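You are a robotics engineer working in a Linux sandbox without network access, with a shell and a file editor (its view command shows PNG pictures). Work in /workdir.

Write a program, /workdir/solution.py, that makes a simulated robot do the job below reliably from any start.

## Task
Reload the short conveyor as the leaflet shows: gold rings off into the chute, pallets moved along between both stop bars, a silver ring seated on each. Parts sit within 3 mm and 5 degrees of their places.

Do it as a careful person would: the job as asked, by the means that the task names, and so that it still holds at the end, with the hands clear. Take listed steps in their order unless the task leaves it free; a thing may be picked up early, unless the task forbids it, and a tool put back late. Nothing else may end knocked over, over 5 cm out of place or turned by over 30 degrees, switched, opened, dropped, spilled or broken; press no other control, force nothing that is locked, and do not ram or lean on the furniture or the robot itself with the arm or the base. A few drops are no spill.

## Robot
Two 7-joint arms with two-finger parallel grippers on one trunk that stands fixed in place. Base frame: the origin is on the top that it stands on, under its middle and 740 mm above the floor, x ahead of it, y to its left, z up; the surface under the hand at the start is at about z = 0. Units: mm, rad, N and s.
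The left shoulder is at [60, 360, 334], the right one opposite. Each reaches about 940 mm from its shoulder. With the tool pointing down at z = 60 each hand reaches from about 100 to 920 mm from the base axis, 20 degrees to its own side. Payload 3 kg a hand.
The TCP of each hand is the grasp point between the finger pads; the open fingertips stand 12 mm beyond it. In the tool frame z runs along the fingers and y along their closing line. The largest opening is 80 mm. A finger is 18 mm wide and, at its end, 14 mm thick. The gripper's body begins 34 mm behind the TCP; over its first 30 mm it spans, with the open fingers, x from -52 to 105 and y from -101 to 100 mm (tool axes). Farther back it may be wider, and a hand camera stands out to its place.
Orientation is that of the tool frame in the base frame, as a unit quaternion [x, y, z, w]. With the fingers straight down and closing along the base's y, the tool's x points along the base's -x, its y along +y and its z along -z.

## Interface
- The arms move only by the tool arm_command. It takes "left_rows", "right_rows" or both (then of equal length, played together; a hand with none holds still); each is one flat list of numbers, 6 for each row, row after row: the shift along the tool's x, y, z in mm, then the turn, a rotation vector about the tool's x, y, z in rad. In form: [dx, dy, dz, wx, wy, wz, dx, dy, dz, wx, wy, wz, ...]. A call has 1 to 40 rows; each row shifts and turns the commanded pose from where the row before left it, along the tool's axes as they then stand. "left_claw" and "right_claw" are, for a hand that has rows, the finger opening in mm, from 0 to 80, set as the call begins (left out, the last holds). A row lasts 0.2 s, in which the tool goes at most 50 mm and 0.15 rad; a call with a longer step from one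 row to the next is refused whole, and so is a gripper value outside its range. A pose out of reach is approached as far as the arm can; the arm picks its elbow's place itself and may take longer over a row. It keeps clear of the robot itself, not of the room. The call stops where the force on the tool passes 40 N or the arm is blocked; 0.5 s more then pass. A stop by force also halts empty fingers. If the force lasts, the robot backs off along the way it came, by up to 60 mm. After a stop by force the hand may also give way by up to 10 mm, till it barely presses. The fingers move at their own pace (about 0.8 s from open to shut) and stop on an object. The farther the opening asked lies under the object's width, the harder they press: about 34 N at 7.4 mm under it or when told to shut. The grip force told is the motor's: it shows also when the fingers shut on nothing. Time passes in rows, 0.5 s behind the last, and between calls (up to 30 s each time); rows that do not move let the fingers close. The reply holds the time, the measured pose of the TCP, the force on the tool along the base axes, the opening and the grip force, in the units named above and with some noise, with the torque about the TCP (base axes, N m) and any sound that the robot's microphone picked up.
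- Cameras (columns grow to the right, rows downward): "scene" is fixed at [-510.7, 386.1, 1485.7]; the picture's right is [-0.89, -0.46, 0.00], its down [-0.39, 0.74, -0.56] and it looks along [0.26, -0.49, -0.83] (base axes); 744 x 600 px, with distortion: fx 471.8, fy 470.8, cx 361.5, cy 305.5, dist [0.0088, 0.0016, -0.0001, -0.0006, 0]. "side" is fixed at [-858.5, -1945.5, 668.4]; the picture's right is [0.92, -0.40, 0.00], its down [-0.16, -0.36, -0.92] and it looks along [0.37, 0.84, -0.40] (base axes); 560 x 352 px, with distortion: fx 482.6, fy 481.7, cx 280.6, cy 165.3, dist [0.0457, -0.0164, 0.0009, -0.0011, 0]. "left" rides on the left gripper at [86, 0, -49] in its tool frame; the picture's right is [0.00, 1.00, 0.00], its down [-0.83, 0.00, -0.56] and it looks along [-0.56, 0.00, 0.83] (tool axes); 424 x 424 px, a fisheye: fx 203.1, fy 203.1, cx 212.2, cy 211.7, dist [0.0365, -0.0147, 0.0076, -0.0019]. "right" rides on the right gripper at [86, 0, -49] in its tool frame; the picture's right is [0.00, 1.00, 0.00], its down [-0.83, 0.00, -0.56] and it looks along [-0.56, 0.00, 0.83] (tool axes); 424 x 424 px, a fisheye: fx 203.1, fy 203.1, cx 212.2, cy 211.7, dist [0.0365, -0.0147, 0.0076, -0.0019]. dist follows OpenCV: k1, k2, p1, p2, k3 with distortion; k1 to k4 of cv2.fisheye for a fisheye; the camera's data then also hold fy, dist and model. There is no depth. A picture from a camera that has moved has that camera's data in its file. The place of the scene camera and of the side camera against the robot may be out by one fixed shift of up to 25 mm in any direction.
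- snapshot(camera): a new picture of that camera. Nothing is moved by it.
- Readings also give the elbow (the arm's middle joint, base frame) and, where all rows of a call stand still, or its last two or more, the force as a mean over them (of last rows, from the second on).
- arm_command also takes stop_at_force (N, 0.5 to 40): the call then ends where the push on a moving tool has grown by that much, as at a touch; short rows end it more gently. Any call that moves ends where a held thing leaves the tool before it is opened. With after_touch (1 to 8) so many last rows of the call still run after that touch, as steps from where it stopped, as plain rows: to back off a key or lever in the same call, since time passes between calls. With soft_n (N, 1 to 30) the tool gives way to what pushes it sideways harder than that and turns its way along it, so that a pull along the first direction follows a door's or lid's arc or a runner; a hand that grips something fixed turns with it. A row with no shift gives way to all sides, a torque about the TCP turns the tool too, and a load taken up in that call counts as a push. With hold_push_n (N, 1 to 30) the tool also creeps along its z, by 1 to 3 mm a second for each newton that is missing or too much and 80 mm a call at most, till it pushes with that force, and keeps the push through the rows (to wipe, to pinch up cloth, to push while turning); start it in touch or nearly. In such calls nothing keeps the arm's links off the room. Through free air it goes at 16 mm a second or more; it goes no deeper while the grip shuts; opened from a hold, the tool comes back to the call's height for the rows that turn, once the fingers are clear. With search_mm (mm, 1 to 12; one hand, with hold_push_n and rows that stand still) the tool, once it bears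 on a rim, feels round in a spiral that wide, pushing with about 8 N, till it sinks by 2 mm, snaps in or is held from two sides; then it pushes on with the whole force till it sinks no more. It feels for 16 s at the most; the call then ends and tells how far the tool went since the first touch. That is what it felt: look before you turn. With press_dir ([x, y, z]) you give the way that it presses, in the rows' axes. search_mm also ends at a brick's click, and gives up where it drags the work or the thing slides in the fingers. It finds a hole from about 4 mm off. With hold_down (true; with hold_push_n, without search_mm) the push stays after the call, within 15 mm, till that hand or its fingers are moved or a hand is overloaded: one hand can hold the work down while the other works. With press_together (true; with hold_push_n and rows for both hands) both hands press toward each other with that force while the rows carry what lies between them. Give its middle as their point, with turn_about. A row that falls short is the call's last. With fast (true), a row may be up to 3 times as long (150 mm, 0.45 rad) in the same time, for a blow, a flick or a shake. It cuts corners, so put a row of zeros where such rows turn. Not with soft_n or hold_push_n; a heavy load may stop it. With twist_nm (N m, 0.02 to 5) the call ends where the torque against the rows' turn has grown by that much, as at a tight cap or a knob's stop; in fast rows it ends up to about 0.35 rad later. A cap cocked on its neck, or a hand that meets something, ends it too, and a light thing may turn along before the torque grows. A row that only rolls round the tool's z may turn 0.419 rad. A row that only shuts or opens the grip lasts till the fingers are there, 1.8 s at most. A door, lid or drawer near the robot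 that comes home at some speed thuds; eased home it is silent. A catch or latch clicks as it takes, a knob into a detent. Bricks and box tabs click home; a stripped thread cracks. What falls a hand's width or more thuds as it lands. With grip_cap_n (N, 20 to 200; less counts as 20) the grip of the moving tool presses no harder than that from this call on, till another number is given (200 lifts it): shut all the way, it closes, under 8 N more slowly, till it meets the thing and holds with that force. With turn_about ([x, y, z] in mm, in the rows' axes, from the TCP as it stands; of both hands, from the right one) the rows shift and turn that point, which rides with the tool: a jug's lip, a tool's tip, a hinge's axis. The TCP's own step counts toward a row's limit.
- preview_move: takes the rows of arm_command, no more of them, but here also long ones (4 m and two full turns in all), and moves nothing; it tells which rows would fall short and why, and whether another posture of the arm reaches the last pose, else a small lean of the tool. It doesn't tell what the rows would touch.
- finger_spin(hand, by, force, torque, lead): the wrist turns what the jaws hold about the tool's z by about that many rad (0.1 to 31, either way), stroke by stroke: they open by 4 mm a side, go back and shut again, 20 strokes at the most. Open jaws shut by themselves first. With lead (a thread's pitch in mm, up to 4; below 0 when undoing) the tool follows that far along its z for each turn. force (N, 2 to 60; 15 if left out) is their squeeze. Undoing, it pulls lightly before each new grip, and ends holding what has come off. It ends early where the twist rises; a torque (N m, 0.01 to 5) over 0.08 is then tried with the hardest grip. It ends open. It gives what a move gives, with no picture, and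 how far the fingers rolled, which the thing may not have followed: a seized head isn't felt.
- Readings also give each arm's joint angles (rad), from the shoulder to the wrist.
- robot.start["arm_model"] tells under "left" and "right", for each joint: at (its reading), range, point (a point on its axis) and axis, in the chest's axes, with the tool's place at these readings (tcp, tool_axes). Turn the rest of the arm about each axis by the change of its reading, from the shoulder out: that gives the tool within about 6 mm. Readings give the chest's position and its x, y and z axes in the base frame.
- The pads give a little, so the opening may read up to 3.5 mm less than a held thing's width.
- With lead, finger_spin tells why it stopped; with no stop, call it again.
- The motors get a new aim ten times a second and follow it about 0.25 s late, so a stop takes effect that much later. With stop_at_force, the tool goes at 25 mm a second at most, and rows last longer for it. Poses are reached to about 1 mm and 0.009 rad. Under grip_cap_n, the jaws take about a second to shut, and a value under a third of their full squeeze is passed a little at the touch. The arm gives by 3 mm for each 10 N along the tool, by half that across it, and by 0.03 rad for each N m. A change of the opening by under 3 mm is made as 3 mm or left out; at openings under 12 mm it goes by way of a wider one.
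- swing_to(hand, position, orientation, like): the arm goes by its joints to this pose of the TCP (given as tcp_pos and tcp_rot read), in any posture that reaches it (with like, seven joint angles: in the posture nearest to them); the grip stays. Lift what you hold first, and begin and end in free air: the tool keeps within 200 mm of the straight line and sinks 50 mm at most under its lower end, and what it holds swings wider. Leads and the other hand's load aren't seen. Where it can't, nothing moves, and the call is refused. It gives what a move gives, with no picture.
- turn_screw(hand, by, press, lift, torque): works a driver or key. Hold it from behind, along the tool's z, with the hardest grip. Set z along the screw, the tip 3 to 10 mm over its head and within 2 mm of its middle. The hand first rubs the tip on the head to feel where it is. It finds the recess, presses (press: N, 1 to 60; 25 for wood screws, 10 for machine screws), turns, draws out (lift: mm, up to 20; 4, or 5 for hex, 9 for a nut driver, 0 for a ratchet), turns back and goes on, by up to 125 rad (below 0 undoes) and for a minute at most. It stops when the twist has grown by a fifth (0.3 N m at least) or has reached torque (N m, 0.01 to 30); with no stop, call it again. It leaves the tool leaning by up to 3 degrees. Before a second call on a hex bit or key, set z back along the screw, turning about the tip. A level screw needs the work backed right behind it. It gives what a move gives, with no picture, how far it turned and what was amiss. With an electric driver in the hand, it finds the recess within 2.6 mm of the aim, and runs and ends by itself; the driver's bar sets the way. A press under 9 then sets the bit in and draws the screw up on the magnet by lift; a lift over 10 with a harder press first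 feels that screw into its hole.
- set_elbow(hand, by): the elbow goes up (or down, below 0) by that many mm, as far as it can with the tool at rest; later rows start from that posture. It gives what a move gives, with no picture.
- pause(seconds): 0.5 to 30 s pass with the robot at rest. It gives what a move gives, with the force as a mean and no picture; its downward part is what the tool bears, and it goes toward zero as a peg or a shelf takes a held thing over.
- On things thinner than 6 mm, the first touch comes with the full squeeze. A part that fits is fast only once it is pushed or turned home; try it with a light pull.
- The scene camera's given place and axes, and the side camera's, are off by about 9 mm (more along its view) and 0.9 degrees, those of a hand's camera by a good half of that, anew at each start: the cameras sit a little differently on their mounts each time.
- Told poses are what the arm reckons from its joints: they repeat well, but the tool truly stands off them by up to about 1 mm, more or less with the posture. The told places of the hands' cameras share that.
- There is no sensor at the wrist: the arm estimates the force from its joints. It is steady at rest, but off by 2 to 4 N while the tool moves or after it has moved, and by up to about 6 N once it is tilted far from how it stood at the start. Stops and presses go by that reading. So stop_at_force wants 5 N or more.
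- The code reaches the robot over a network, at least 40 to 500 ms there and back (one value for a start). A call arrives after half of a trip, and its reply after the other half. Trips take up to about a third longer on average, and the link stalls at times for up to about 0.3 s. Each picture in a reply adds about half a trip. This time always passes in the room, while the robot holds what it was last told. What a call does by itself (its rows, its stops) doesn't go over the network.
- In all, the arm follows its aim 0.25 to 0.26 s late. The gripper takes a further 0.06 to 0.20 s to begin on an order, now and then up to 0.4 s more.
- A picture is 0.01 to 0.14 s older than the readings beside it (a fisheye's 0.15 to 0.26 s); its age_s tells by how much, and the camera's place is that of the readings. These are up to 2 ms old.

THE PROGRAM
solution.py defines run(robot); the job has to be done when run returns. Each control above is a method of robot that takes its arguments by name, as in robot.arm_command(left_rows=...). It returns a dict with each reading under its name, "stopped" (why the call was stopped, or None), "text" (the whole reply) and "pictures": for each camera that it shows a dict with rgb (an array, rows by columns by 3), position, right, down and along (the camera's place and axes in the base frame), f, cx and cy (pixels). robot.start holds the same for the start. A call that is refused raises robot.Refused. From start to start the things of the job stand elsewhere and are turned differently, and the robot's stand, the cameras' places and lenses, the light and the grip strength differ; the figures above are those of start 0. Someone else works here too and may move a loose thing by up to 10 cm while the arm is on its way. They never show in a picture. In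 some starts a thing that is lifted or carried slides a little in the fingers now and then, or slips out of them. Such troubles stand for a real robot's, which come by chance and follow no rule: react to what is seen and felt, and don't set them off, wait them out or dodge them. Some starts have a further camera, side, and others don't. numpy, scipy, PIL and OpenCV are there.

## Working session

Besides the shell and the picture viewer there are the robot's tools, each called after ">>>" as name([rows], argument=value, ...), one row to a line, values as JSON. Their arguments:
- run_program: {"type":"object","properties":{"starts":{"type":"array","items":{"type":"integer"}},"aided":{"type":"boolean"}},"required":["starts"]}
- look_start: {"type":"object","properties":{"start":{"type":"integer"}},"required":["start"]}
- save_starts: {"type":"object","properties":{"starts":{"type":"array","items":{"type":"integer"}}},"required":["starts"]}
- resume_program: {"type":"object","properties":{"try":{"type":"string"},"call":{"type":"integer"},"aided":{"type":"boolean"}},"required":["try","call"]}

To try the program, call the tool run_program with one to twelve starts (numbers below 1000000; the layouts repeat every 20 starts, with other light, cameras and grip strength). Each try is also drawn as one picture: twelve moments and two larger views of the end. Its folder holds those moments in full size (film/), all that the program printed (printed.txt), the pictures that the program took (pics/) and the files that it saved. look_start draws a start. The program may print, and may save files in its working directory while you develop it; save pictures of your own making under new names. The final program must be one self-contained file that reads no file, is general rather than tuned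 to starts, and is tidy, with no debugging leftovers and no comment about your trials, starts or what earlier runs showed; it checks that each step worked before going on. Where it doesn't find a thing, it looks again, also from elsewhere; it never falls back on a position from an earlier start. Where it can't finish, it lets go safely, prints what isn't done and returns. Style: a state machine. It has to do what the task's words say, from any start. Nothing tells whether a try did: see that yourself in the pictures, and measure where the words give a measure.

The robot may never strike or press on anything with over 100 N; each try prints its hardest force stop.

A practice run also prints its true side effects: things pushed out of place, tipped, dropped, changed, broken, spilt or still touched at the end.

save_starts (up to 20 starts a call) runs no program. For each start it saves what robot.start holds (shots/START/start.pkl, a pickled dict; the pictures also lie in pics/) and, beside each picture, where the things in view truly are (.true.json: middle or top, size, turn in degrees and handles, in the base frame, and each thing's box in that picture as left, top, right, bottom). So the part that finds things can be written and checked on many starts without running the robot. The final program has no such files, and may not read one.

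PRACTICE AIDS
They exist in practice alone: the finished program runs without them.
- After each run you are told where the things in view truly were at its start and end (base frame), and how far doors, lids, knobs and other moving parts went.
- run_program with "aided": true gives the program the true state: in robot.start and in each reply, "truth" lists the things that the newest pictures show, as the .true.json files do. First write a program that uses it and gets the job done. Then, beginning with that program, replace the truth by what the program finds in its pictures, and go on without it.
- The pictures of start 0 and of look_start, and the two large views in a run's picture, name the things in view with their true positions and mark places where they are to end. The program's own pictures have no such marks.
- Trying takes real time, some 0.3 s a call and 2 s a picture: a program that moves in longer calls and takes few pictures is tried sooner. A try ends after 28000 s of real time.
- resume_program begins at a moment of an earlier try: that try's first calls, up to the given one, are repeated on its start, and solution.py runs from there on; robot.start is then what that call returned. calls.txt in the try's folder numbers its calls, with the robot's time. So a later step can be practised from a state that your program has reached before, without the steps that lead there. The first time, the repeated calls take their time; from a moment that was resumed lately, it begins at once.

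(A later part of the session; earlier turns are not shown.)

>>> run_program(starts=[3,6], aided=true)

```text
start 3: the program ran to its end; ended at 506 s after 479 calls; force stops 0; side effects: none; picture: runs/009_start3/film.png
truly, at the start (base frame, mm): gold hub ring middle [308.0, 75.0, 98.0], turned 180.0 degrees; small pallet middle [308.0, 75.0, 71.0], turned -90.0 degrees; silver hub ring middle [420.0, -164.0, 15.0], turned -169.0 degrees; gold hub ring middle [308.0, 185.0, 98.0], turned 180.0 degrees; small pallet middle [308.0, 185.0, 71.0], turned -90.0 degrees; silver hub ring middle [438.0, -252.0, 15.0], turned -169.0 degrees; gold hub ring middle [308.0, 295.0, 98.0], turned 180.0 degrees; small pallet middle [308.0, 295.0, 71.0], turned -90.0 degrees; silver hub ring middle [455.0, -340.0, 15.0], turned -169.0 degrees; red stop bar middle [468.0, 18.0, 24.0], turned -90.0 degrees; yellow stop bar middle [468.0, -38.0, 24.0], turned -90.0 degrees; conveyor leaflet middle [642.0, -40.0, 133.0], turned -90.0 degrees; blank tray middle [438.0, -252.0, 6.0], turned -79.0 degrees; accordion spring middle [362.0, -519.0, 15.0], turned -90.0 degrees
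truly, at the end (base frame, mm): gold hub ring middle [432.0, 176.0, 61.0], turned 90.0 degrees; small pallet middle [308.0, -324.0, 71.0], turned -90.0 degrees; silver hub ring middle [308.0, -220.0, 98.0], turned -169.0 degrees; gold hub ring middle [433.0, 236.0, 61.0], turned 90.0 degrees; small pallet middle [308.0, -220.0, 71.0], turned -90.0 degrees; silver hub ring middle [308.0, -324.0, 98.0], turned -169.0 degrees; gold hub ring middle [433.0, 296.0, 61.0], turned 90.0 degrees; small pallet middle [308.0, -115.0, 71.0], turned -90.0 degrees; silver hub ring middle [308.0, -115.0, 98.0], turned -169.0 degrees; red stop bar middle [308.0, -385.0, 66.0], turned -90.0 degrees; yellow stop bar middle [308.0, -53.0, 66.0], turned -90.0 degrees; accordion spring middle [362.0, -519.0, 15.0], turned -90.0 degrees; accordion spring middle [318.0, -519.0, 15.0], turned -90.0 degrees; accordion spring middle [362.0, -563.0, 15.0], turned -90.0 degrees; accordion spring middle [274.0, -519.0, 15.0], turned -90.0 degrees; accordion spring middle [318.0, -563.0, 15.0], turned -90.0 degrees
 -> CHECK L72 miss [-0.6 -0.2 -2.2] tilt 0.0 ERR [ 0.5  0.2 -2.6] tt 0
[386] check 10 -> FIND L73 
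[388] find 10 -> GRASP L75 silver [ 112.1 -123.6   24.1] tilt 0 yaw -0 ERR [ 0.   1.1 -2.3] tt 0
      feel 12 left [-0.4 -0.   1.7] F [1.7, 1.8, 1.2] stop
[394] grasp 10 -> CARRY L76 silver [ 112.2 -123.6   23.3] tilt 0 yaw 0 ERR [ 0.1  1.  -3. ] tt 0 tcp-top [-0.3 -0.   3. ] w 57.9
      held moved [-0.9  0.4  1.5] tilt 0.0 over goal [68.5  0.8 34.8] ERR [-0.2  0.9 -1.6] tt 0 w 57.9
[402] carry 10 -> SEAT L77 
      held moved [ 0.4 -0.2 -0.1] tilt 0.0 over goal [ 0.5 -0.1 34.4] ERR [-0.3  0.3 -1.9] tt 0 w 57.9
      feel 8 left [-0.4  0.1  0.7] F [3.1, 2.6, -2.5] stop
[409] seat 10 -> CHECK L78 
[419] check 10 -> CHECK L79 miss [-0.5 -0.  -3.3] tilt 0.0 ERR [ 0.1  0.3 -3.6] tt 0
[421] check 11 -> FIND L80 
[423] find 11 -> GRASP L82 silver [ 147.8 -300.2   24.5] tilt 0 yaw 0 ERR [ 1.   0.5 -1.8] tt 0
      feel 12 left [-0.4  0.2  1.7] F [0.7, 2.1, 4.2] 
[429] grasp 11 -> CARRY L83 silver [ 147.9 -300.    22.9] tilt 0 yaw 0 ERR [ 1.1  0.7 -3.4] tt 0 tcp-top [ 0.1 -0.4  3.4] w 57.9
      held moved [-0.8  0.2  1.7] tilt 0.0 over goal [69.1 -0.4 35.6] ERR [-0.3  1.  -1.8] tt 0 w 57.9
[438] carry 11 -> SEAT L84 
      held moved [ 0.3 -0.   0.3] tilt 0.0 over goal [ 0.6  0.5 33.6] ERR [ 0.3  0.9 -1.8] tt 0 w 57.9
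[446] seat 11 -> CHECK L85 
[455] check 11 -> CHECK L86 miss [-0.4 -0.2 -3.2] tilt 0.0 ERR [ 0.3 -0.2 -3.5] tt 0
[457] check 0 -> CHECK L87 miss [ 1.7  0.8 -1.4] tilt 0.0 ERR [ 1.  -0.4 -1.1] tt 0
[465] check 1 -> CHECK L88 miss [ 1.  -0.1 -0.9] tilt 0.0 ERR [ 0.2 -0.5 -0.6] tt 0
[467] check 2 -> CHECK L89 miss [ 0.2 -1.  -0.9] tilt 0.0 ERR [ 0.3 -0.3 -0.6] tt 0
[469] check 3 -> CHECK L90 miss [ 0.3 -0.1 -0.4] tilt 0.2 ERR [ 0.5  0.4 -0.7] tt 0
[475] check 4 -> CHECK L91 miss [ 0.6 -3.6  0. ] tilt 0.0 ERR [ 0.9 -1.   0.3] tt 0
[480] check 5 -> CHECK L92 miss [1.2 0.7 0. ] tilt 0.0 ERR [ 1.4  0.5 -0.3] tt 0
[486] check 6 -> CHECK L93 miss [0.5 0.5 0. ] tilt 0.0 ERR [ 0.5  0.6 -0.3] tt 0
[490] check 7 -> CHECK L94 miss [1.  0.8 0. ] tilt 0.0 ERR [ 0.9  0.2 -0.3] tt 0
[492] check 8 -> CHECK L95 miss [ 0.5  0.4 -0.7] tilt 0.7 ERR [ 0.3  0.9 -1.1] tt 0
[494] check 9 -> CHECK L96 miss [-0.7 -0.1 -2.2] tilt 0.0 ERR [ 0.3 -0.1 -2.6] tt 0
[497] check 10 -> CHECK L97 miss [-0.5 -0.1 -3.1] tilt 0.0 ERR [ 0.2  0.5 -3.4] tt 0
[500] check 11 -> FINISH L98 miss [-0.4 -0.2 -2.8] tilt 0.0 ERR [ 0.4 -0.  -3.1] tt 0
[502] finish 0 -> END L98 
The conveyor is reloaded.

start 6: the program ran to its end; ended at 588 s after 490 calls; force stops 0; side effects: none; picture: runs/009_start6/film.png
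truly, at the start (base frame, mm): gold hub ring middle [258.0, 175.0, 98.0], turned 180.0 degrees; small pallet middle [258.0, 175.0, 71.0], turned -90.0 degrees; silver hub ring middle [408.0, -40.0, 15.0], turned 179.0 degrees; gold hub ring middle [258.0, 285.0, 98.0], turned 180.0 degrees; small pallet middle [258.0, 285.0, 71.0], turned -90.0 degrees; silver hub ring middle [406.0, -130.0, 15.0], turned 179.0 degrees; gold hub ring middle [258.0, 395.0, 98.0], turned 180.0 degrees; small pallet middle [258.0, 395.0, 71.0], turned -90.0 degrees; silver hub ring middle [404.0, -220.0, 15.0], turned 179.0 degrees; red stop bar middle [418.0, 118.0, 24.0], turned -90.0 degrees; yellow stop bar middle [418.0, 62.0, 24.0], turned -90.0 degrees; conveyor leaflet middle [593.0, 53.0, 133.0], turned -91.0 degrees; blank tray middle [406.0, -130.0, 6.0], turned -91.0 degrees
truly, at the end (base frame, mm): gold hub ring middle [383.0, 276.0, 61.0], turned 90.0 degrees; small pallet middle [258.0, -225.0, 71.0], turned -90.0 degrees; silver hub ring middle [258.0, -17.0, 98.0], turned 180.0 degrees; gold hub ring middle [384.0, 338.0, 61.0], turned 90.0 degrees; small pallet middle [258.0, -121.0, 71.0], turned -90.0 degrees; silver hub ring middle [258.0, -121.0, 98.0], turned 180.0 degrees; gold hub ring middle [383.0, 397.0, 61.0], turned 90.0 degrees; small pallet middle [258.0, -17.0, 71.0], turned -90.0 degrees; silver hub ring middle [258.0, -225.0, 98.0], turned 179.0 degrees; red stop bar middle [258.0, -285.0, 66.0], turned -90.0 degrees; yellow stop bar middle [258.0, 47.0, 66.0], turned -90.0 degrees; accordion spring middle [312.0, -419.0, 15.0], turned -90.0 degrees; accordion spring middle [312.0, -463.0, 15.0], turned -90.0 degrees; clutch roller middle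 [312.0, -507.0, 15.0], turned -180.0 degrees; accordion spring middle [268.0, -419.0, 15.0], turned -90.0 degrees; accordion spring middle [268.0, -463.0, 15.0], turned -90.0 degrees
-2.5] tt 0
[448] check 10 -> FIND L75 
[451] find 10 -> GRASP L77 silver [ 148.7 -190.9   23.6] tilt 0 yaw 0 ERR [ 0.3 -0.7 -2.3] tt 0
      feel 12 left [-1.3 -0.  -1.2] F [-0.2, -1.4, 1.9] 
[457] grasp 10 -> CARRY L78 silver [ 148.8 -190.4   23.3] tilt 0 yaw -0 ERR [ 0.4 -0.3 -2.6] tt 0 tcp-top [ 0.3 -0.4  0.3] w 56.7
      held moved [-0.6 -0.2  0.5] tilt 0.0 over goal [69.2 -0.3 33.5] ERR [-0.5  0.9 -2.5] tt 0 w 56.7
[470] carry 10 -> SEAT L79 
      held moved [-0.5 -0.3  0.4] tilt 0.0 over goal [ 0.  -0.6 34.2] ERR [-1.1 -0.2 -1.8] tt 0 w 56.7
      feel 8 left [-0.1  0.   0.2] F [1.6, -1.2, -2.6] stop
[478] seat 10 -> CHECK L80 
[486] check 10 -> CHECK L81 miss [-0.5 -0.2 -2.1] tilt 0.0 ERR [-0.8 -0.1 -2.1] tt 0
[488] check 11 -> FIND L82 
[491] find 11 -> GRASP L84 silver [ 151.  -100.6   23.1] tilt 0 yaw 0 ERR [ 0.5 -0.5 -2.8] tt 0
      feel 12 left [0.2 0.6 2.6] F [1.1, -1.0, 2.3] stop
[498] grasp 11 -> CARRY L85 silver [ 150.9 -100.2   22.2] tilt 0 yaw 0 ERR [ 0.4 -0.  -3.8] tt 0 tcp-top [-0.2  0.5  4.2] w 56.7
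      held moved [-0.9  0.5  2. ] tilt 0.0 over goal [68.9 -0.  34.6] ERR [-0.4  0.1 -2.3] tt 0 w 56.7
[513] carry 11 -> SEAT L86 
      held moved [0.  0.5 0.2] tilt 0.0 over goal [-0.3  0.2 34.3] ERR [-0.8  0.6 -1.7] tt 0 w 56.7
      feel 8 left [-0.5  0.2  0.4] F [0.7, -0.9, -2.7] stop
[521] seat 11 -> CHECK L87 
[531] check 11 -> CHECK L88 miss [-0.2 -0.2 -2.1] tilt 0.0 ERR [-0.4  0.1 -2. ] tt 0
[533] check 0 -> CHECK L89 miss [ 0.8  0.1 -0.8] tilt 0.0 ERR [-0.4  0.8 -0.7] tt 0
[541] check 1 -> CHECK L90 miss [-0.1  1.5 -1.2] tilt 0.0 ERR [ 0.1  0.  -1.1] tt 0
[544] check 2 -> CHECK L91 miss [ 0.1 -0.1 -1.4] tilt 0.0 ERR [-0.5  1.1 -1.3] tt 0
[546] check 3 -> CHECK L92 miss [ 0.3 -0.2 -1. ] tilt 0.4 ERR [ 0.1 -0.3 -1. ] tt 0
[554] check 4 -> CHECK L93 miss [ 0.5 -5.5  0. ] tilt 0.0 ERR [0.8 0.3 0.1] tt 0
[560] check 5 -> CHECK L94 miss [ 0.6 -0.1  0. ] tilt 0.0 ERR [0.3 0.1 0.1] tt 0
[567] check 6 -> CHECK L95 miss [ 0.2 -0.3  0. ] tilt 0.0 ERR [-0.2  0.2  0.1] tt 0
[570] check 7 -> CHECK L96 miss [ 0.9 -0.5  0. ] tilt 0.0 ERR [0.3 0.3 0.1] tt 0
[573] check 8 -> CHECK L97 miss [ 0.2  0.8 -0.8] tilt 0.5 ERR [-0.4  0.7 -0.7] tt 0
[576] check 9 -> CHECK L98 miss [-0.1 -0.1 -2.1] tilt 0.0 ERR [-0.1 -0.  -2. ] tt 0
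[579] check 10 -> CHECK L99 miss [-0.4 -0.2 -2.9] tilt 0.0 ERR [-0.6 -0.  -2.8] tt 0
[582] check 11 -> FINISH L100 miss [-0.4 -0.2 -1.7] tilt 0.0 ERR [-0.2 -0.1 -1.6] tt 0
[585] finish 0 -> END L100 
The conveyor is reloaded.
```

```bash
cd /workdir && head -125 runs/009_start6/printed.txt | cut -c1-170; ls runs/009_start6 | head -5
```

```text
[0] survey 0 -> CALIBRATE L1 
[12] calibrate 0 -> FIND_CHUTE L14 left [-3.6 -3.5  4.1] [258.2  60.8   0.1] 0.08 right [-1.3  2.7 -5.7] [257.3  59.9   0.1] 0.08
[66] find_chute 0 -> CHECK L15 [257.6  60.6   0.1] 0.04
[71] check 0 -> FIND L16 
[73] find 0 -> GRASP L18 gold [  0.  334.8 106.8] tilt 0 yaw -0 ERR [-0.2  0.6 -2.1] tt 0
[81] grasp 0 -> CARRY L19 gold [ -0.1 334.8 107.4] tilt 0 yaw 0 ERR [-0.4  0.6 -1.5] tt 0 tcp-top [ 0.1 -0.2  1.5] w 56.4
[89] carry 0 -> SEAT L19 
      held moved [-0.9  1.5  1.8] tilt 0.0 over goal [-0.8  1.3 36.4] ERR [-0.2  1.9  0.5] tt 0 w 56.4
[94] seat 0 -> CHECK L20 
[105] check 0 -> CHECK L21 miss [ 0.6 -0.1 -1.2] tilt 0.0 ERR [-0.5  1.  -1.1] tt 0
[108] check 1 -> FIND L22 
[110] find 1 -> GRASP L24 gold [ -0.2 224.7 106.9] tilt 0 yaw -0 ERR [-0.4  0.6 -2. ] tt 0
[118] grasp 1 -> CARRY L25 gold [ -0.3 224.7 107.8] tilt 0 yaw 0 ERR [-0.5  0.5 -1.1] tt 0 tcp-top [0.3 0.3 1.3] w 56.4
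[129] carry 1 -> SEAT L25 
      held moved [-0.4  1.2  1.1] tilt 0.0 over goal [-0.3  1.1 35.5] ERR [-0.7  2.  -0.4] tt 0 w 56.4
[134] seat 1 -> CHECK L26 
[144] check 1 -> CHECK L27 miss [ 0.   1.6 -1.6] tilt 0.0 ERR [ 0.2 -0.1 -1.5] tt 0
[146] check 2 -> FIND L28 
[149] find 2 -> GRASP L30 gold [ -0.2 114.7 106.7] tilt 0 yaw -0 ERR [-0.2  0.6 -2.2] tt 0
[157] grasp 2 -> CARRY L31 gold [ -0.4 114.5 107.6] tilt 0 yaw 0 ERR [-0.4  0.4 -1.2] tt 0 tcp-top [-0.2  0.4  1.3] w 56.4
[170] carry 2 -> SEAT L31 
      held moved [-0.2  0.1 -1.5] tilt 0.0 over goal [ 0.  -0.6 32.6] ERR [-0.3  0.6 -3.3] tt 0 w 56.4
[175] seat 2 -> CHECK L32 
[186] check 2 -> CHECK L33 miss [ 0.6 -0.1 -2. ] tilt 0.0 ERR [-0.5  0.6 -1.9] tt 0
[189] check 3 -> FIND L34 
[195] find 3 -> GRASP L36 red [160.9  58.1  42.4] tilt 2 yaw 0 ERR [0.1 0.2 0.5] tt 0
[203] grasp 3 -> CARRY L37 red [160.7  58.2  42.5] tilt 2 yaw 0 ERR [-0.1  0.3  0.5] tt 0 tcp-top [ 0.3 -0.4 -2.7] w 15.9
[219] carry 3 -> SEAT L37 
      held moved [ 0.  -0.4 -1.3] tilt 0.1 over goal [-0.3 -0.4 32.4] ERR [-0.5  0.5 -1.6] tt 1 w 15.9
      feel 8 left [-0.   0.1  9.5] F [-0.5, -1.7, -2.6] stop
      held moved [-0.2  0.1 -0.6] tilt 0.1 over goal [-0.2  0.1  6.9] ERR [-0.4  0.1 -2.1] tt 2 w 15.9
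      press {'soft_n': 2} moved [ 0.3  0.  -8.9] F [1.1, -0.4, 3.4]
      held moved [ 0.3 -0.1  0.3] tilt 1.4 over goal [ 0.3  0.1 -1.7] ERR [ 0.2  0.  -1.6] tt 0 w 15.9
[228] seat 3 -> CHECK L40 
[245] check 3 -> CHECK L41 miss [ 0.4  0.2 -0.9] tilt 0.7 ERR [ 0.3  0.1 -0.9] tt 0
[247] check 4 -> FIND L42 
[254] find 4 -> GRASP L44 pallet [  0.4 335.3  74. ] tilt 0 yaw 0 ERR [0.1 1.2 0.1] tt 0
[261] grasp 4 -> SLIDE L45 pallet [  0.3 335.3  74.2] tilt 0 yaw 0 ERR [0.1 1.2 0.3] tt 0 tcp-top [-0.3 -0.4 29.6] w 21.6
[269] slide 4 -> CHECK L45 
[282] check 4 -> CHECK L46 miss [-0.1  0.5  0. ] tilt 0.0 ERR [0.2 0.2 0.1] tt 0
[284] check 5 -> FIND L47 miss [1.1 5.5 0. ] tilt 0.0 ERR [-0.1 -0.2  0.1] tt 0
[291] find 5 -> GRASP L48 pallet [   1.2 -279.1   74. ] tilt 0 yaw -0 ERR [-0.1 -0.2  0.1] tt 0
[293] grasp 5 -> SLIDE L49 pallet [   1.2 -279.1   73.4] tilt 0 yaw -0 ERR [-0.1 -0.2 -0.5] tt 0 tcp-top [ 0.4 -0.  29.1] w 21.8
[303] slide 5 -> CHECK L49 
[308] check 5 -> CHECK L50 miss [ 0.4 -0.3  0. ] tilt 0.0 ERR [ 0.2 -0.1  0.1] tt 0
[311] check 6 -> FIND L51 miss [1.  5.3 0. ] tilt 0.0 ERR [-0.4 -0.2  0.1] tt 0
[314] find 6 -> GRASP L52 pallet [   0.9 -175.    74. ] tilt 0 yaw 0 ERR [-0.6 -0.1  0.1] tt 0
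[317] grasp 6 -> SLIDE L53 pallet [   1.  -175.    73.4] tilt 0 yaw -0 ERR [-0.4 -0.1 -0.6] tt 0 tcp-top [-0.1 -0.1 29.6] w 21.8
[326] slide 6 -> CHECK L53 
[331] check 6 -> CHECK L54 miss [-0.1 -0.   0. ] tilt 0.0 ERR [0.5 0.5 0.1] tt 0
[334] check 7 -> FIND L55 miss [0.1 5.4 0. ] tilt 0.0 ERR [-0.5  0.3  0.1] tt 0
[337] find 7 -> GRASP L56 pallet [  0.2 -70.5  74. ] tilt 0 yaw 0 ERR [-0.4  0.4  0.1] tt 0
[340] grasp 7 -> SLIDE L57 pallet [  0.1 -70.6  73.4] tilt 0 yaw -0 ERR [-0.4  0.3 -0.6] tt 0 tcp-top [ 0.3 -0.1 30.1] w 21.6
[350] slide 7 -> CHECK L57 
[356] check 7 -> CHECK L58 miss [ 0.1 -0.1  0. ] tilt 0.0 ERR [-0.4  0.7  0.1] tt 0
[358] check 8 -> FIND L59 
[361] find 8 -> GRASP L61 yellow [160.7   2.1  41.2] tilt 1 yaw 0 ERR [ 0.1  0.3 -0.8] tt 0
[368] grasp 8 -> CARRY L62 yellow [160.6   2.2  41.6] tilt 1 yaw 0 ERR [-0.1  0.4 -0.3] tt 0 tcp-top [ 0.2 -0.5  2.4] w 15.6
      held moved [-0.8 -0.1 -0.7] tilt 0.2 over goal [69.7  0.8 71.3] ERR [-1.   0.7 -0.7] tt 1 w 15.6
[378] carry 8 -> SEAT L63 
      held moved [ 0.5 -0.2 -0.3] tilt 0.2 over goal [ 0.9  0.4 33.7] ERR [-0.7  0.4 -1.2] tt 1 w 15.6
      feel 8 left [ 0.8 -0.1  5.3] F [1.6, 0.7, -2.5] stop
      held moved [-0.  -0.1 -0.5] tilt 0.6 over goal [0.6 0.1 7.7] ERR [-0.   0.  -2.3] tt 0 w 15.6
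      press {'soft_n': 2} moved [-0.4  1.3 -5.5] F [-0.6, 0.4, 8.7]
      held moved [-0.2  0.3  0.6] tilt 0.5 over goal [0.  1.6 2.8] ERR [-0.6  0.5 -1.2] tt 1 w 15.6
[386] seat 8 -> CHECK L66 
[403] check 8 -> CHECK L67 miss [ 0.4  0.8 -0.4] tilt 0.9 ERR [-0.2  0.7 -0.4] tt 0
[406] check 9 -> FIND L68 
[410] find 9 -> GRASP L70 silver [ 146.6 -280.7   24.5] tilt 0 yaw 0 ERR [ 0.3 -0.6 -1.5] tt 0
[418] grasp 9 -> CARRY L71 silver [ 146.5 -280.5   24.3] tilt 0 yaw -0 ERR [ 0.2 -0.3 -1.6] tt 0 tcp-top [ 0.1 -0.1  1.7] w 56.7
      held moved [ 0.2  0.  -0.8] tilt 0.1 over goal [71.4 -0.6 32.2] ERR [ 0.2  0.4 -2.8] tt 0 w 56.7
[430] carry 9 -> SEAT L72 
      held moved [-0.3 -0.4  0.5] tilt 0.0 over goal [-0.2 -0.5 34.8] ERR [-0.4 -0.4 -2.2] tt 0 w 56.7
[437] seat 9 -> CHECK L73 
[446] check 9 -> CHECK L74 miss [-0.1 -0.3 -2.6] tilt 0.0 ERR [ 0.  -0.4 -2.5] tt 0
[448] check 10 -> FIND L75 
[451] find 10 -> GRASP L77 silver [ 148.7 -190.9   23.6] tilt 0 yaw 0 ERR [ 0.3 -0.7 -2.3] tt 0
      feel 12 left [-1.3 -0.  -1.2] F [-0.2, -1.4, 1.9] 
[457] grasp 10 -> CARRY L78 silver [ 148.8 -190.4   23.3] tilt 0 yaw -0 ERR [ 0.4 -0.3 -2.6] tt 0 tcp-top [ 0.3 -0.4  0.3] w 56.7
      held moved [-0.6 -0.2  0.5] tilt 0.0 over goal [69.2 -0.3 33.5] ERR [-0.5  0.9 -2.5] tt 0 w 56.7
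[470] carry 10 -> SEAT L79 
      held moved [-0.5 -0.3  0.4] tilt 0.0 over goal [ 0.  -0.6 34.2] ERR [-1.1 -0.2 -1.8] tt 0 w 56.7
      feel 8 left [-0.1  0.   0.2] F [1.6, -1.2, -2.6] stop
[478] seat 10 -> CHECK L80 
[486] check 10 -> CHECK L81 miss [-0.5 -0.2 -2.1] tilt 0.0 ERR [-0.8 -0.1 -2.1] tt 0
[488] check 11 -> FIND L82 
[491] find 11 -> GRASP L84 silver [ 151.  -100.6   23.1] tilt 0 yaw 0 ERR [ 0.5 -0.5 -2.8] tt 0
      feel 12 left [0.2 0.6 2.6] F [1.1, -1.0, 2.3] stop
[498] grasp 11 -> CARRY L85 silver [ 150.9 -100.2   22.2] tilt 0 yaw 0 ERR [ 0.4 -0.  -3.8] tt 0 tcp-top [-0.2  0.5  4.2] w 56.7
      held moved [-0.9  0.5  2. ] tilt 0.0 over goal [68.9 -0.  34.6] ERR [-0.4  0.1 -2.3] tt 0 w 56.7
[513] carry 11 -> SEAT L86 
      held moved [0.  0.5 0.2] tilt 0.0 over goal [-0.3  0.2 34.3] ERR [-0.8  0.6 -1.7] tt 0 w 56.7
      feel 8 left [-0.5  0.2  0.4] F [0.7, -0.9, -2.7] stop
[521] seat 11 -> CHECK L87 
[531] check 11 -> CHECK L88 miss [-0.2 -0.2 -2.1] tilt 0.0 ERR [-0.4  0.1 -2. ] tt 0
[533] check 0 -> CHECK L89 miss [ 0.8  0.1 -0.8] tilt 0.0 ERR [-0.4  0.8 -0.7] tt 0
[541] check 1 -> CHECK L90 miss [-0.1  1.5 -1.2] tilt 0.0 ERR [ 0.1  0.  -1.1] tt 0
[544] check 2 -> CHECK L91 miss [ 0.1 -0.1 -1.4] tilt 0.0 ERR [-0.5  1.1 -1.3] tt 0
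[546] check 3 -> CHECK L92 miss [ 0.3 -0.2 -1. ] tilt 0.4 ERR [ 0.1 -0.3 -1. ] tt 0
[554] check 4 -> CHECK L93 miss [ 0.5 -5.5  0. ] tilt 0.0 ERR [0.8 0.3 0.1] tt 0
[560] check 5 -> CHECK L94 miss [ 0.6 -0.1  0. ] tilt 0.0 ERR [0.3 0.1 0.1] tt 0
[567] check 6 -> CHECK L95 miss [ 0.2 -0.3  0. ] tilt 0.0 ERR [-0.2  0.2  0.1] tt 0
[570] check 7 -> CHECK L96 miss [ 0.9 -0.5  0. ] tilt 0.0 ERR [0.3 0.3 0.1] tt 0
[573] check 8 -> CHECK L97 miss [ 0.2  0.8 -0.8] tilt 0.5 ERR [-0.4  0.7 -0.7] tt 0
[576] check 9 -> CHECK L98 miss [-0.1 -0.1 -2.1] tilt 0.0 ERR [-0.1 -0.  -2. ] tt 0
[579] check 10 -> CHECK L99 miss [-0.4 -0.2 -2.9] tilt 0.0 ERR [-0.6 -0.  -2.8] tt 0
[582] check 11 -> FINISH L100 miss [-0.4 -0.2 -1.7] tilt 0.0 ERR [-0.2 -0.1 -1.6] tt 0
[585] finish 0 -> END L100 
The conveyor is reloaded.
calls.txt
film
film.png
look_001_right_survey.pkl
look_002_right_calibrate.pkl
```

```bash
cd /workdir && ls && cat mk.sh dbg.py && wc -l src/* && cat src/a_head.py src/b_vision.py
```

```text
M1.pkl
M7.pkl
body.py
c1.py
c2.py
c3.py
c4.py
cal0.py
dbg.py
exp1.py
lib0.py
mk.sh
pics
runs
shots
solution.py
src
start0
t0.py
t1.py
t2.py
t3.py
t4.out
t4.py
t5.py
t6.py
t7.py
t8.py
tl.py
v
#!/bin/bash
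cd /workdir
if [ "$1" = final ]; then cat src/*.py > solution.py; else cat src/*.py dbg.py > solution.py; fi
python -c "import solution" && wc -l solution.py


# ---- development logging (not part of the final program) ----
import pickle as _pickle
np.set_printoptions(linewidth=200, precision=1, suppress=True)
_n=[0]; _truth=[None]; _job=[None]
_look=Arm.look
def _look2(self):
    self.readings.update(self.robot.pause(seconds=0.5))
    r=self.robot.snapshot(camera=self.side); picture=r["pictures"][self.side]
    _truth[0]=r.get('truth'); _n[0]+=1
    j=_job[0]
    _pickle.dump(dict(pic=picture,tool=(self.tool.pos,self.tool.rot),opening=self.opening,mount=self.mount,truth=_truth[0],
        belt=self.belt and (self.belt.pos,self.belt.rot),state=_st[0],step=j.index),open(f'look_{_n[0]:03d}_{self.side}_{_st[0]}.pkl','wb'))
    return View(picture,self.tool,self.opening,self.mount)
Arm.look=_look2
_st=['']
def _err(kind,pose):
    T=[t for t in (_truth[0] or []) if kind in t['name']]
    if not T: return ''
    t=min(T,key=lambda t:np.linalg.norm(np.array(t['centre'])-pose.pos))
    top=np.array(t['centre'])+[0,0,{'pallet':3,'gold':11,'silver':11}.get(kind,18)]
    return f'ERR {pose.pos-top} tt {t["tilt"]}'
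def _wrap(name):
    f=getattr(Reload,name)
    def g(self):
        _job[0]=self; _st[0]=name; i=self.index; t0=self.arm.readings['time']
        try: r=f(self)
        except Exception as e:
            print(f'[{t0:.0f}] {name} {i} EXC {type(e).__name__} {e} tool {self.arm.tool.pos} w {self.arm.opening} look {_n[0]}'); raise
        x=''
        if name=='calibrate' and r is State.FIND_CHUTE: x=' '.join(f'{a.side} {a.mount[:3]} {a.belt.pos} {a.belt.yaw:.2f}' for a in self.arms.values())
        if name=='find_chute' and self.chute: x=f'{self.chute.apply(CHUTE_TOP)-CHUTE_TOP} {self.chute.yaw:.2f}'
        if name in('find','grasp') and self.part is not None: x=f'{self.part.kind} {self.arm.belt.local(self.part.pose.pos)} tilt {self.part.pose.tilt:.0f} yaw {self.part.pose.yaw:.0f} {_err(self.part.kind,self.part.pose)}'
        if name=='grasp': x+=f' tcp-top {self.arm.tool.pos-self.part.pose.pos} w {self.arm.opening}'
        if name=='check' and _last[0] is not None: x=f'miss {self.goal.local(_last[0].pose.pos)} tilt {_last[0].pose.tilt:.1f} {_err(_last[0].kind,_last[0].pose)}'
        print(f'[{t0:.0f}] {name} {i} -> {r.name} L{_n[0]} {x}')
        return r
    setattr(Reload,name,g)
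for _s in State:
    if _s is not State.END: _wrap(_s.name.lower())
_last=[None]; _nearest=nearest
def nearest(parts,place,within):
    _last[0]=_nearest(parts,place,within); return _last[0]
_held=Reload.held_part
def _held2(self,view):
    old=view.tool@self.in_hand; p=_held(self,view)
    print(f'      held moved {p.pos-old.pos} tilt {p.tilt:.1f} over goal {p.pos-self.goal.pos} {_err(self.part.kind,p)} w {self.arm.opening}'); return p
Reload.held_part=_held2
_feel=Arm.feel
def _feel2(self,goal,force):
    r=_feel(self,goal,force)
    if self.readings['stopped'] or r>1.5: print(f'      feel {force} left {self.tool.pos-goal.pos} F {self.readings[self.side+"_force"]} {"stop" if self.readings["stopped"] else ""}')
    return r
Arm.feel=_feel2
_press=Arm.press
def _press2(self,**o):
    a=self.tool.pos; _press(self,**o); print(f'      press {o} moved {self.tool.pos-a} F {self.readings[self.side+"_force"]}')
Arm.press=_press2
_reaches=Arm.reaches
def _reaches2(self,*p):
    r=_reaches(self,*p)
    if not r: print('      unreachable',self.side,p[-1].pos,round(wrap(p[-1].yaw+180,360)))
    return r
Arm.reaches=_reaches2
  100 src/a_head.py
  168 src/b_vision.py
  212 src/b_vision2.py
  173 src/c_arm.py
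  436 src/d_job.py
 1089 total
"""Reload the short conveyor.

Order of work, as on the leaflet: gold rings into the chute, red stop bar into the
far holes, pallets along to the red bar, yellow stop bar behind them, a silver ring
onto each pallet.  Everything is measured with the two hand cameras, which are first
calibrated on the conveyor's pin holes.  Units are mm, N and rad unless a name or a
comment says degrees.
"""
from dataclasses import dataclass, field
from enum import Enum, auto

import cv2
import numpy as np
from scipy.ndimage import gaussian_filter1d, maximum_filter
from scipy.optimize import least_squares
from scipy.signal import find_peaks
from scipy.spatial.transform import Rotation

# ---------------------------------------------------------------------------
# Dimensions.  The conveyor's frame has its origin on the table under the middle of
# the conveyor, x across it (toward the chute) and y along it (toward the chute's
# closed end).  A part's frame has its origin in the middle of its top face.
# ---------------------------------------------------------------------------
DECK_Z = 60.0
PIN_X = 46.0
HOLE_Z = 59.0
HOLE_Y = {"yellow": -13.0, "red": -345.0}

PLATE_Z, BOSS_Z, PEG_Z = 74.0, 87.0, 99.0
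PALLET_WIDTH, PEG_WIDTH = 104.0, 22.0
PALLET_Y = (-284.7, -180.4, -76.1)

CHUTE_TOP = (125.0, 265.0, 60.0)    # middle of the chute, level with its side walls
CHUTE_HALF = (33.75, 106.7)         # from there to the side walls and to the end wall
CHUTE_FLOOR_Z = 50.0
CHUTE_Y = (338.0, 277.3, 216.6)

RING_WIDTH, RING_HEIGHT = 58.0, 22.0
RING_BANDS = (13.9, 26.35)      # mean radii of the bright hub and rim faces
BAR_LENGTH, BAR_WIDTH, BAR_HEIGHT, PIN_LENGTH = 116.0, 16.0, 24.0, 12.0

UP = np.array([0.0, 0.0, 1.0])


# ---------------------------------------------------------------------------
# Geometry
# ---------------------------------------------------------------------------
def unit(v):
    return v / np.maximum(np.linalg.norm(v, axis=-1, keepdims=True), 1e-9)


def turn(rotvec):
    return Rotation.from_rotvec(rotvec).as_matrix()


def yawed(degrees):
    return turn(np.radians(degrees) * UP)


def wrap(angle, period):
    return (angle + period / 2) % period - period / 2


@dataclass
class Pose:
    pos: np.ndarray
    rot: np.ndarray = field(default_factory=lambda: np.eye(3))

    def __post_init__(self):
        self.pos = np.array(self.pos, float)

    def __matmul__(self, other):
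        return Pose(self.apply(other.pos), self.rot @ other.rot)

    def apply(self, points):
        return np.asarray(points, float) @ self.rot.T + self.pos

    def local(self, points):
        return (np.asarray(points, float) - self.pos) @ self.rot

    def inverse(self):
        return Pose(-self.pos @ self.rot, self.rot.T)

    def raised(self, dz):
        return Pose(self.pos + dz * UP, self.rot)

    def at_height(self, z):
        return self.raised(z - self.pos[2])

    @property
    def yaw(self):
        """Heading of the x axis, in degrees."""
        return np.degrees(np.arctan2(self.rot[1, 0], self.rot[0, 0]))

    @property
    def tilt(self):
        """Angle of the z axis from the vertical, in degrees."""
        return np.degrees(np.arccos(np.clip(self.rot[2, 2], -1, 1)))


# ---------------------------------------------------------------------------
# Pictures
# ---------------------------------------------------------------------------
class View:
    """One picture of a hand camera, with the hand's pose and opening at that time."""

    def __init__(self, picture, tool, opening, mount):
        self.picture, self.tool, self.opening = picture, tool, opening
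        u, _, vt = np.linalg.svd(np.column_stack([picture[k] for k in ("right", "down", "along")]))
        self.told = Pose(picture["position"], u @ vt)
        self.remount(mount)
        r, g, b = np.moveaxis(np.asarray(picture["rgb"], np.float32), 2, 0)
        grey = (r + g + b) / 3
        self.channels = {"light": np.log(grey + 8), "grey": grey, "red": r - g, "yellow": (r + g) / 2 - b}

    def remount(self, mount):
        """Apply the camera's mounting error: a shift and a turn in its own axes."""
        self.camera = self.told @ Pose(mount[:3], turn(mount[3:]))

    def project(self, points):
        x, y, z = np.moveaxis(self.camera.local(points), -1, 0)
        pic, radius = self.picture, np.maximum(np.hypot(x, y), 1e-9)
        angle = np.arctan2(radius, z)
        scale = angle * np.polyval([*pic["dist"][::-1], 1.0], angle ** 2) / radius
        return np.stack([pic["cx"] + pic["f"] * x * scale, pic["cy"] + pic["fy"] * y * scale], -1)

    def sample(self, channel, points):
        """Values of a channel at a two-dimensional array of places in space."""
        return cv2.remap(self.channels[channel], self.project(points).astype(np.float32), None,
                         cv2.INTER_LINEAR, borderMode=cv2.BORDER_REPLICATE)

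    def sees(self, points):
        """Which places lie in the picture and are not hidden by the hand."""
        pixels, size = self.project(points), np.array(self.channels["grey"].shape[::-1])
        seen = np.all((pixels > 2) & (pixels < size - 3), axis=-1)
        seen &= np.linalg.norm(pixels - size / 2, axis=-1) < 0.53 * size[0]
        eye = self.tool.local(self.camera.pos)
        ray = self.tool.local(points) - eye
        for face in (9.0, -9.0):
            share = (face - eye[0]) / np.minimum(ray[..., 0], -1e-6)
            beside = np.abs(eye[1] + share * ray[..., 1]) - self.opening / 2
            z = eye[2] + share * ray[..., 2]
            finger = (beside > 0) & (z < 12) & (beside < np.where(z < -6, 28, 16))
            seen &= ~((share < 1) & (finger | (z < -31)))
        return seen


def grid(centre, half, step):
    """A level square of places round `centre`, indexed [x, y]."""
    line = np.arange(-half, half + step / 2, step)
    return centre + np.stack([*np.meshgrid(line, line, indexing="ij"), np.zeros((len(line),) * 2)], -1)


def radii(half, step):
    return np.linalg.norm(grid(np.zeros(3), half, step), axis=-1)


def peaks(score, least, apart):
    """Indices of a map's local maxima, best first."""
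    found = np.argwhere((score >= least) & (score == maximum_filter(score, apart)))
    return sorted(map(tuple, found), key=lambda index: -score[index])


# ---------------------------------------------------------------------------
# Fitting outlines
# ---------------------------------------------------------------------------
@dataclass
class Outline:
    """Points on a part's visible lines, in the part's frame."""
    points: np.ndarray
    outward: np.ndarray     # level directions across the lines
    split: int              # the points before and from this index must each agree with a picture
    channel: str
    band: float = 0.0       # half width of a bright band; 0 for an edge
    sign: float = 1.0       # 1: the edge is brighter inside, -1: darker inside
    depth: float = 0.0      # height of the side face under an edge

    def placed(self, pose, view):
        """The points in space; where a side face shows, its foot is the outline."""
        points, outward = pose.apply(self.points), self.outward @ pose.rot.T
        facing = np.sum((view.camera.pos - points) * outward, axis=1) > 0
        return points - self.depth * facing[:, None] * pose.rot[:, 2], outward


def circles(all_radii, count):
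    angle = np.linspace(0, 2 * np.pi, count, endpoint=False)
    outward = np.column_stack([np.cos(angle), np.sin(angle), 0 * angle])
    return np.vstack([r * outward for r in all_radii]), np.vstack([outward] * len(all_radii))


def sides(*specs):
    """Straight lines, each as (heading of its normal in degrees, distance, half length, points, z)."""
    points, outward = [], []
    for heading, distance, half, count, z in specs:
        normal, along, _ = yawed(heading).T
        points += [distance * normal + t * along + z * UP for t in np.linspace(-half, half, count)]
        outward += [normal] * count
    return np.array(points), np.array(outward)


def bar_outline(colour, width=BAR_WIDTH, height=BAR_HEIGHT):
    bevel = 0.2
    ends = [(heading, BAR_LENGTH / 2 - bevel, width / 2 - 3, 8, 0) for heading in (0, 180)]
    flanks = [(heading, width / 2 - bevel, BAR_LENGTH / 2 - 4, 28, 0) for heading in (90, 270)]
    return Outline(*sides(*ends, *flanks), 16, colour, depth=height)


RING = Outline(*circles(RING_BANDS, 48), 48, "light", band=2.5)
PALLET = Outline(*sides(*[(heading, PALLET_WIDTH / 2, 21, 12, 0) for heading in (0, 180)],
                        *[(heading, 55.15, 14, 12, 0) for heading in (45, 135, 225, 315)]),
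                 24, "grey", sign=-1.0, depth=10.0)
CHUTE = Outline(*sides((90, CHUTE_HALF[1], 28, 16, 5), *[(heading, CHUTE_HALF[0], 95, 40, 0) for heading in (0, 180)]),
                16, "light", band=1.5)


def trace(view, outline, pose, reach):
    """Look across the outline for the real lines: the places found, and how strong they are."""
    step = 0.25
    points, outward = outline.placed(pose, view)
    blur = 0.8 * outline.band or np.linalg.norm(pose.pos - view.camera.pos) / 200
    margin = int(3 * blur / step)
    offsets = step * np.arange(-int(reach / step) - margin, int(reach / step) + margin + 1)
    profile = view.sample(outline.channel, points[:, None] + offsets[:, None] * outward[:, None])
    order = 2 if outline.band else 1
    response = -outline.sign * gaussian_filter1d(profile, blur / step, axis=1, order=order)
    response = response[:, margin:-margin] * (blur / step) ** order
    index, best = np.arange(len(points)), response[:, 1:-1].argmax(axis=1) + 1
    before, peak, after = (response[index, best + k] for k in (-1, 0, 1))
    shift = (before - after) / np.minimum(2 * (before + after - 2 * peak), -1e-9)
    found = points + (offsets[margin + best] + step * np.clip(shift, -1, 1))[:, None] * outward
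    return points, outward, found, np.where(peak >= np.maximum(before, after), peak, 0.0)


def fit(views, outline, guess, slack, reaches=(4.0, 3.0, 2.0, 1.5, 1.5)):
    """Fit an outline to pictures, starting from `guess`.

    `slack` tells how far the guess may be off, along and about its own axes (mm and
    degrees).  Returns the pose and the share of the visible outline that agrees with it.
    """
    pose, agreement = guess, 0.0
    axes = np.kron(np.eye(2), guess.rot)
    stiffness = axes / np.r_[slack[:3], np.radians(slack[3:])] ** 2 @ axes.T
    for reach in reaches:
        rows, errors, strengths, groups = [], [], [], []
        for view in views:
            points, outward, found, strength = trace(view, outline, pose, reach)
            normal = unit(np.cross(found - view.camera.pos, np.cross(outward, pose.rot[:, 2])))
            seen = view.sees(points)
            rows.append(np.hstack([normal, np.cross(points - pose.pos, normal)])[seen])
            errors.append(np.sum(normal * (found - points), axis=1)[seen])
            strengths.append(strength[seen])
            groups.append(np.flatnonzero(seen) < outline.split)
        rows, errors, strengths, groups = map(np.concatenate, (rows, errors, strengths, groups))
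        if len(errors) < len(outline.points) / 3 or groups.all() or not groups.any():
            return guess, 0.0
        clear = strengths > max(0.25 * np.percentile(strengths, 70), 1e-3)
        offset = np.r_[pose.pos - guess.pos, Rotation.from_matrix(pose.rot @ guess.rot.T).as_rotvec()]
        move = np.zeros(6)
        for width in (reach, reach / 2, reach / 4):
            weights = clear / (1 + ((errors - rows @ move) / width) ** 2) ** 2
            move = np.linalg.solve(rows.T * weights @ rows + stiffness,
                                   rows.T * weights @ errors - stiffness @ offset)
        pose = Pose(pose.pos + move[:3], turn(move[3:]) @ pose.rot)
        agrees = clear & (np.abs(errors - rows @ move) < 0.9)
        agreement = min(agrees[groups].mean(), agrees[~groups].mean())
    return pose, agreement
```

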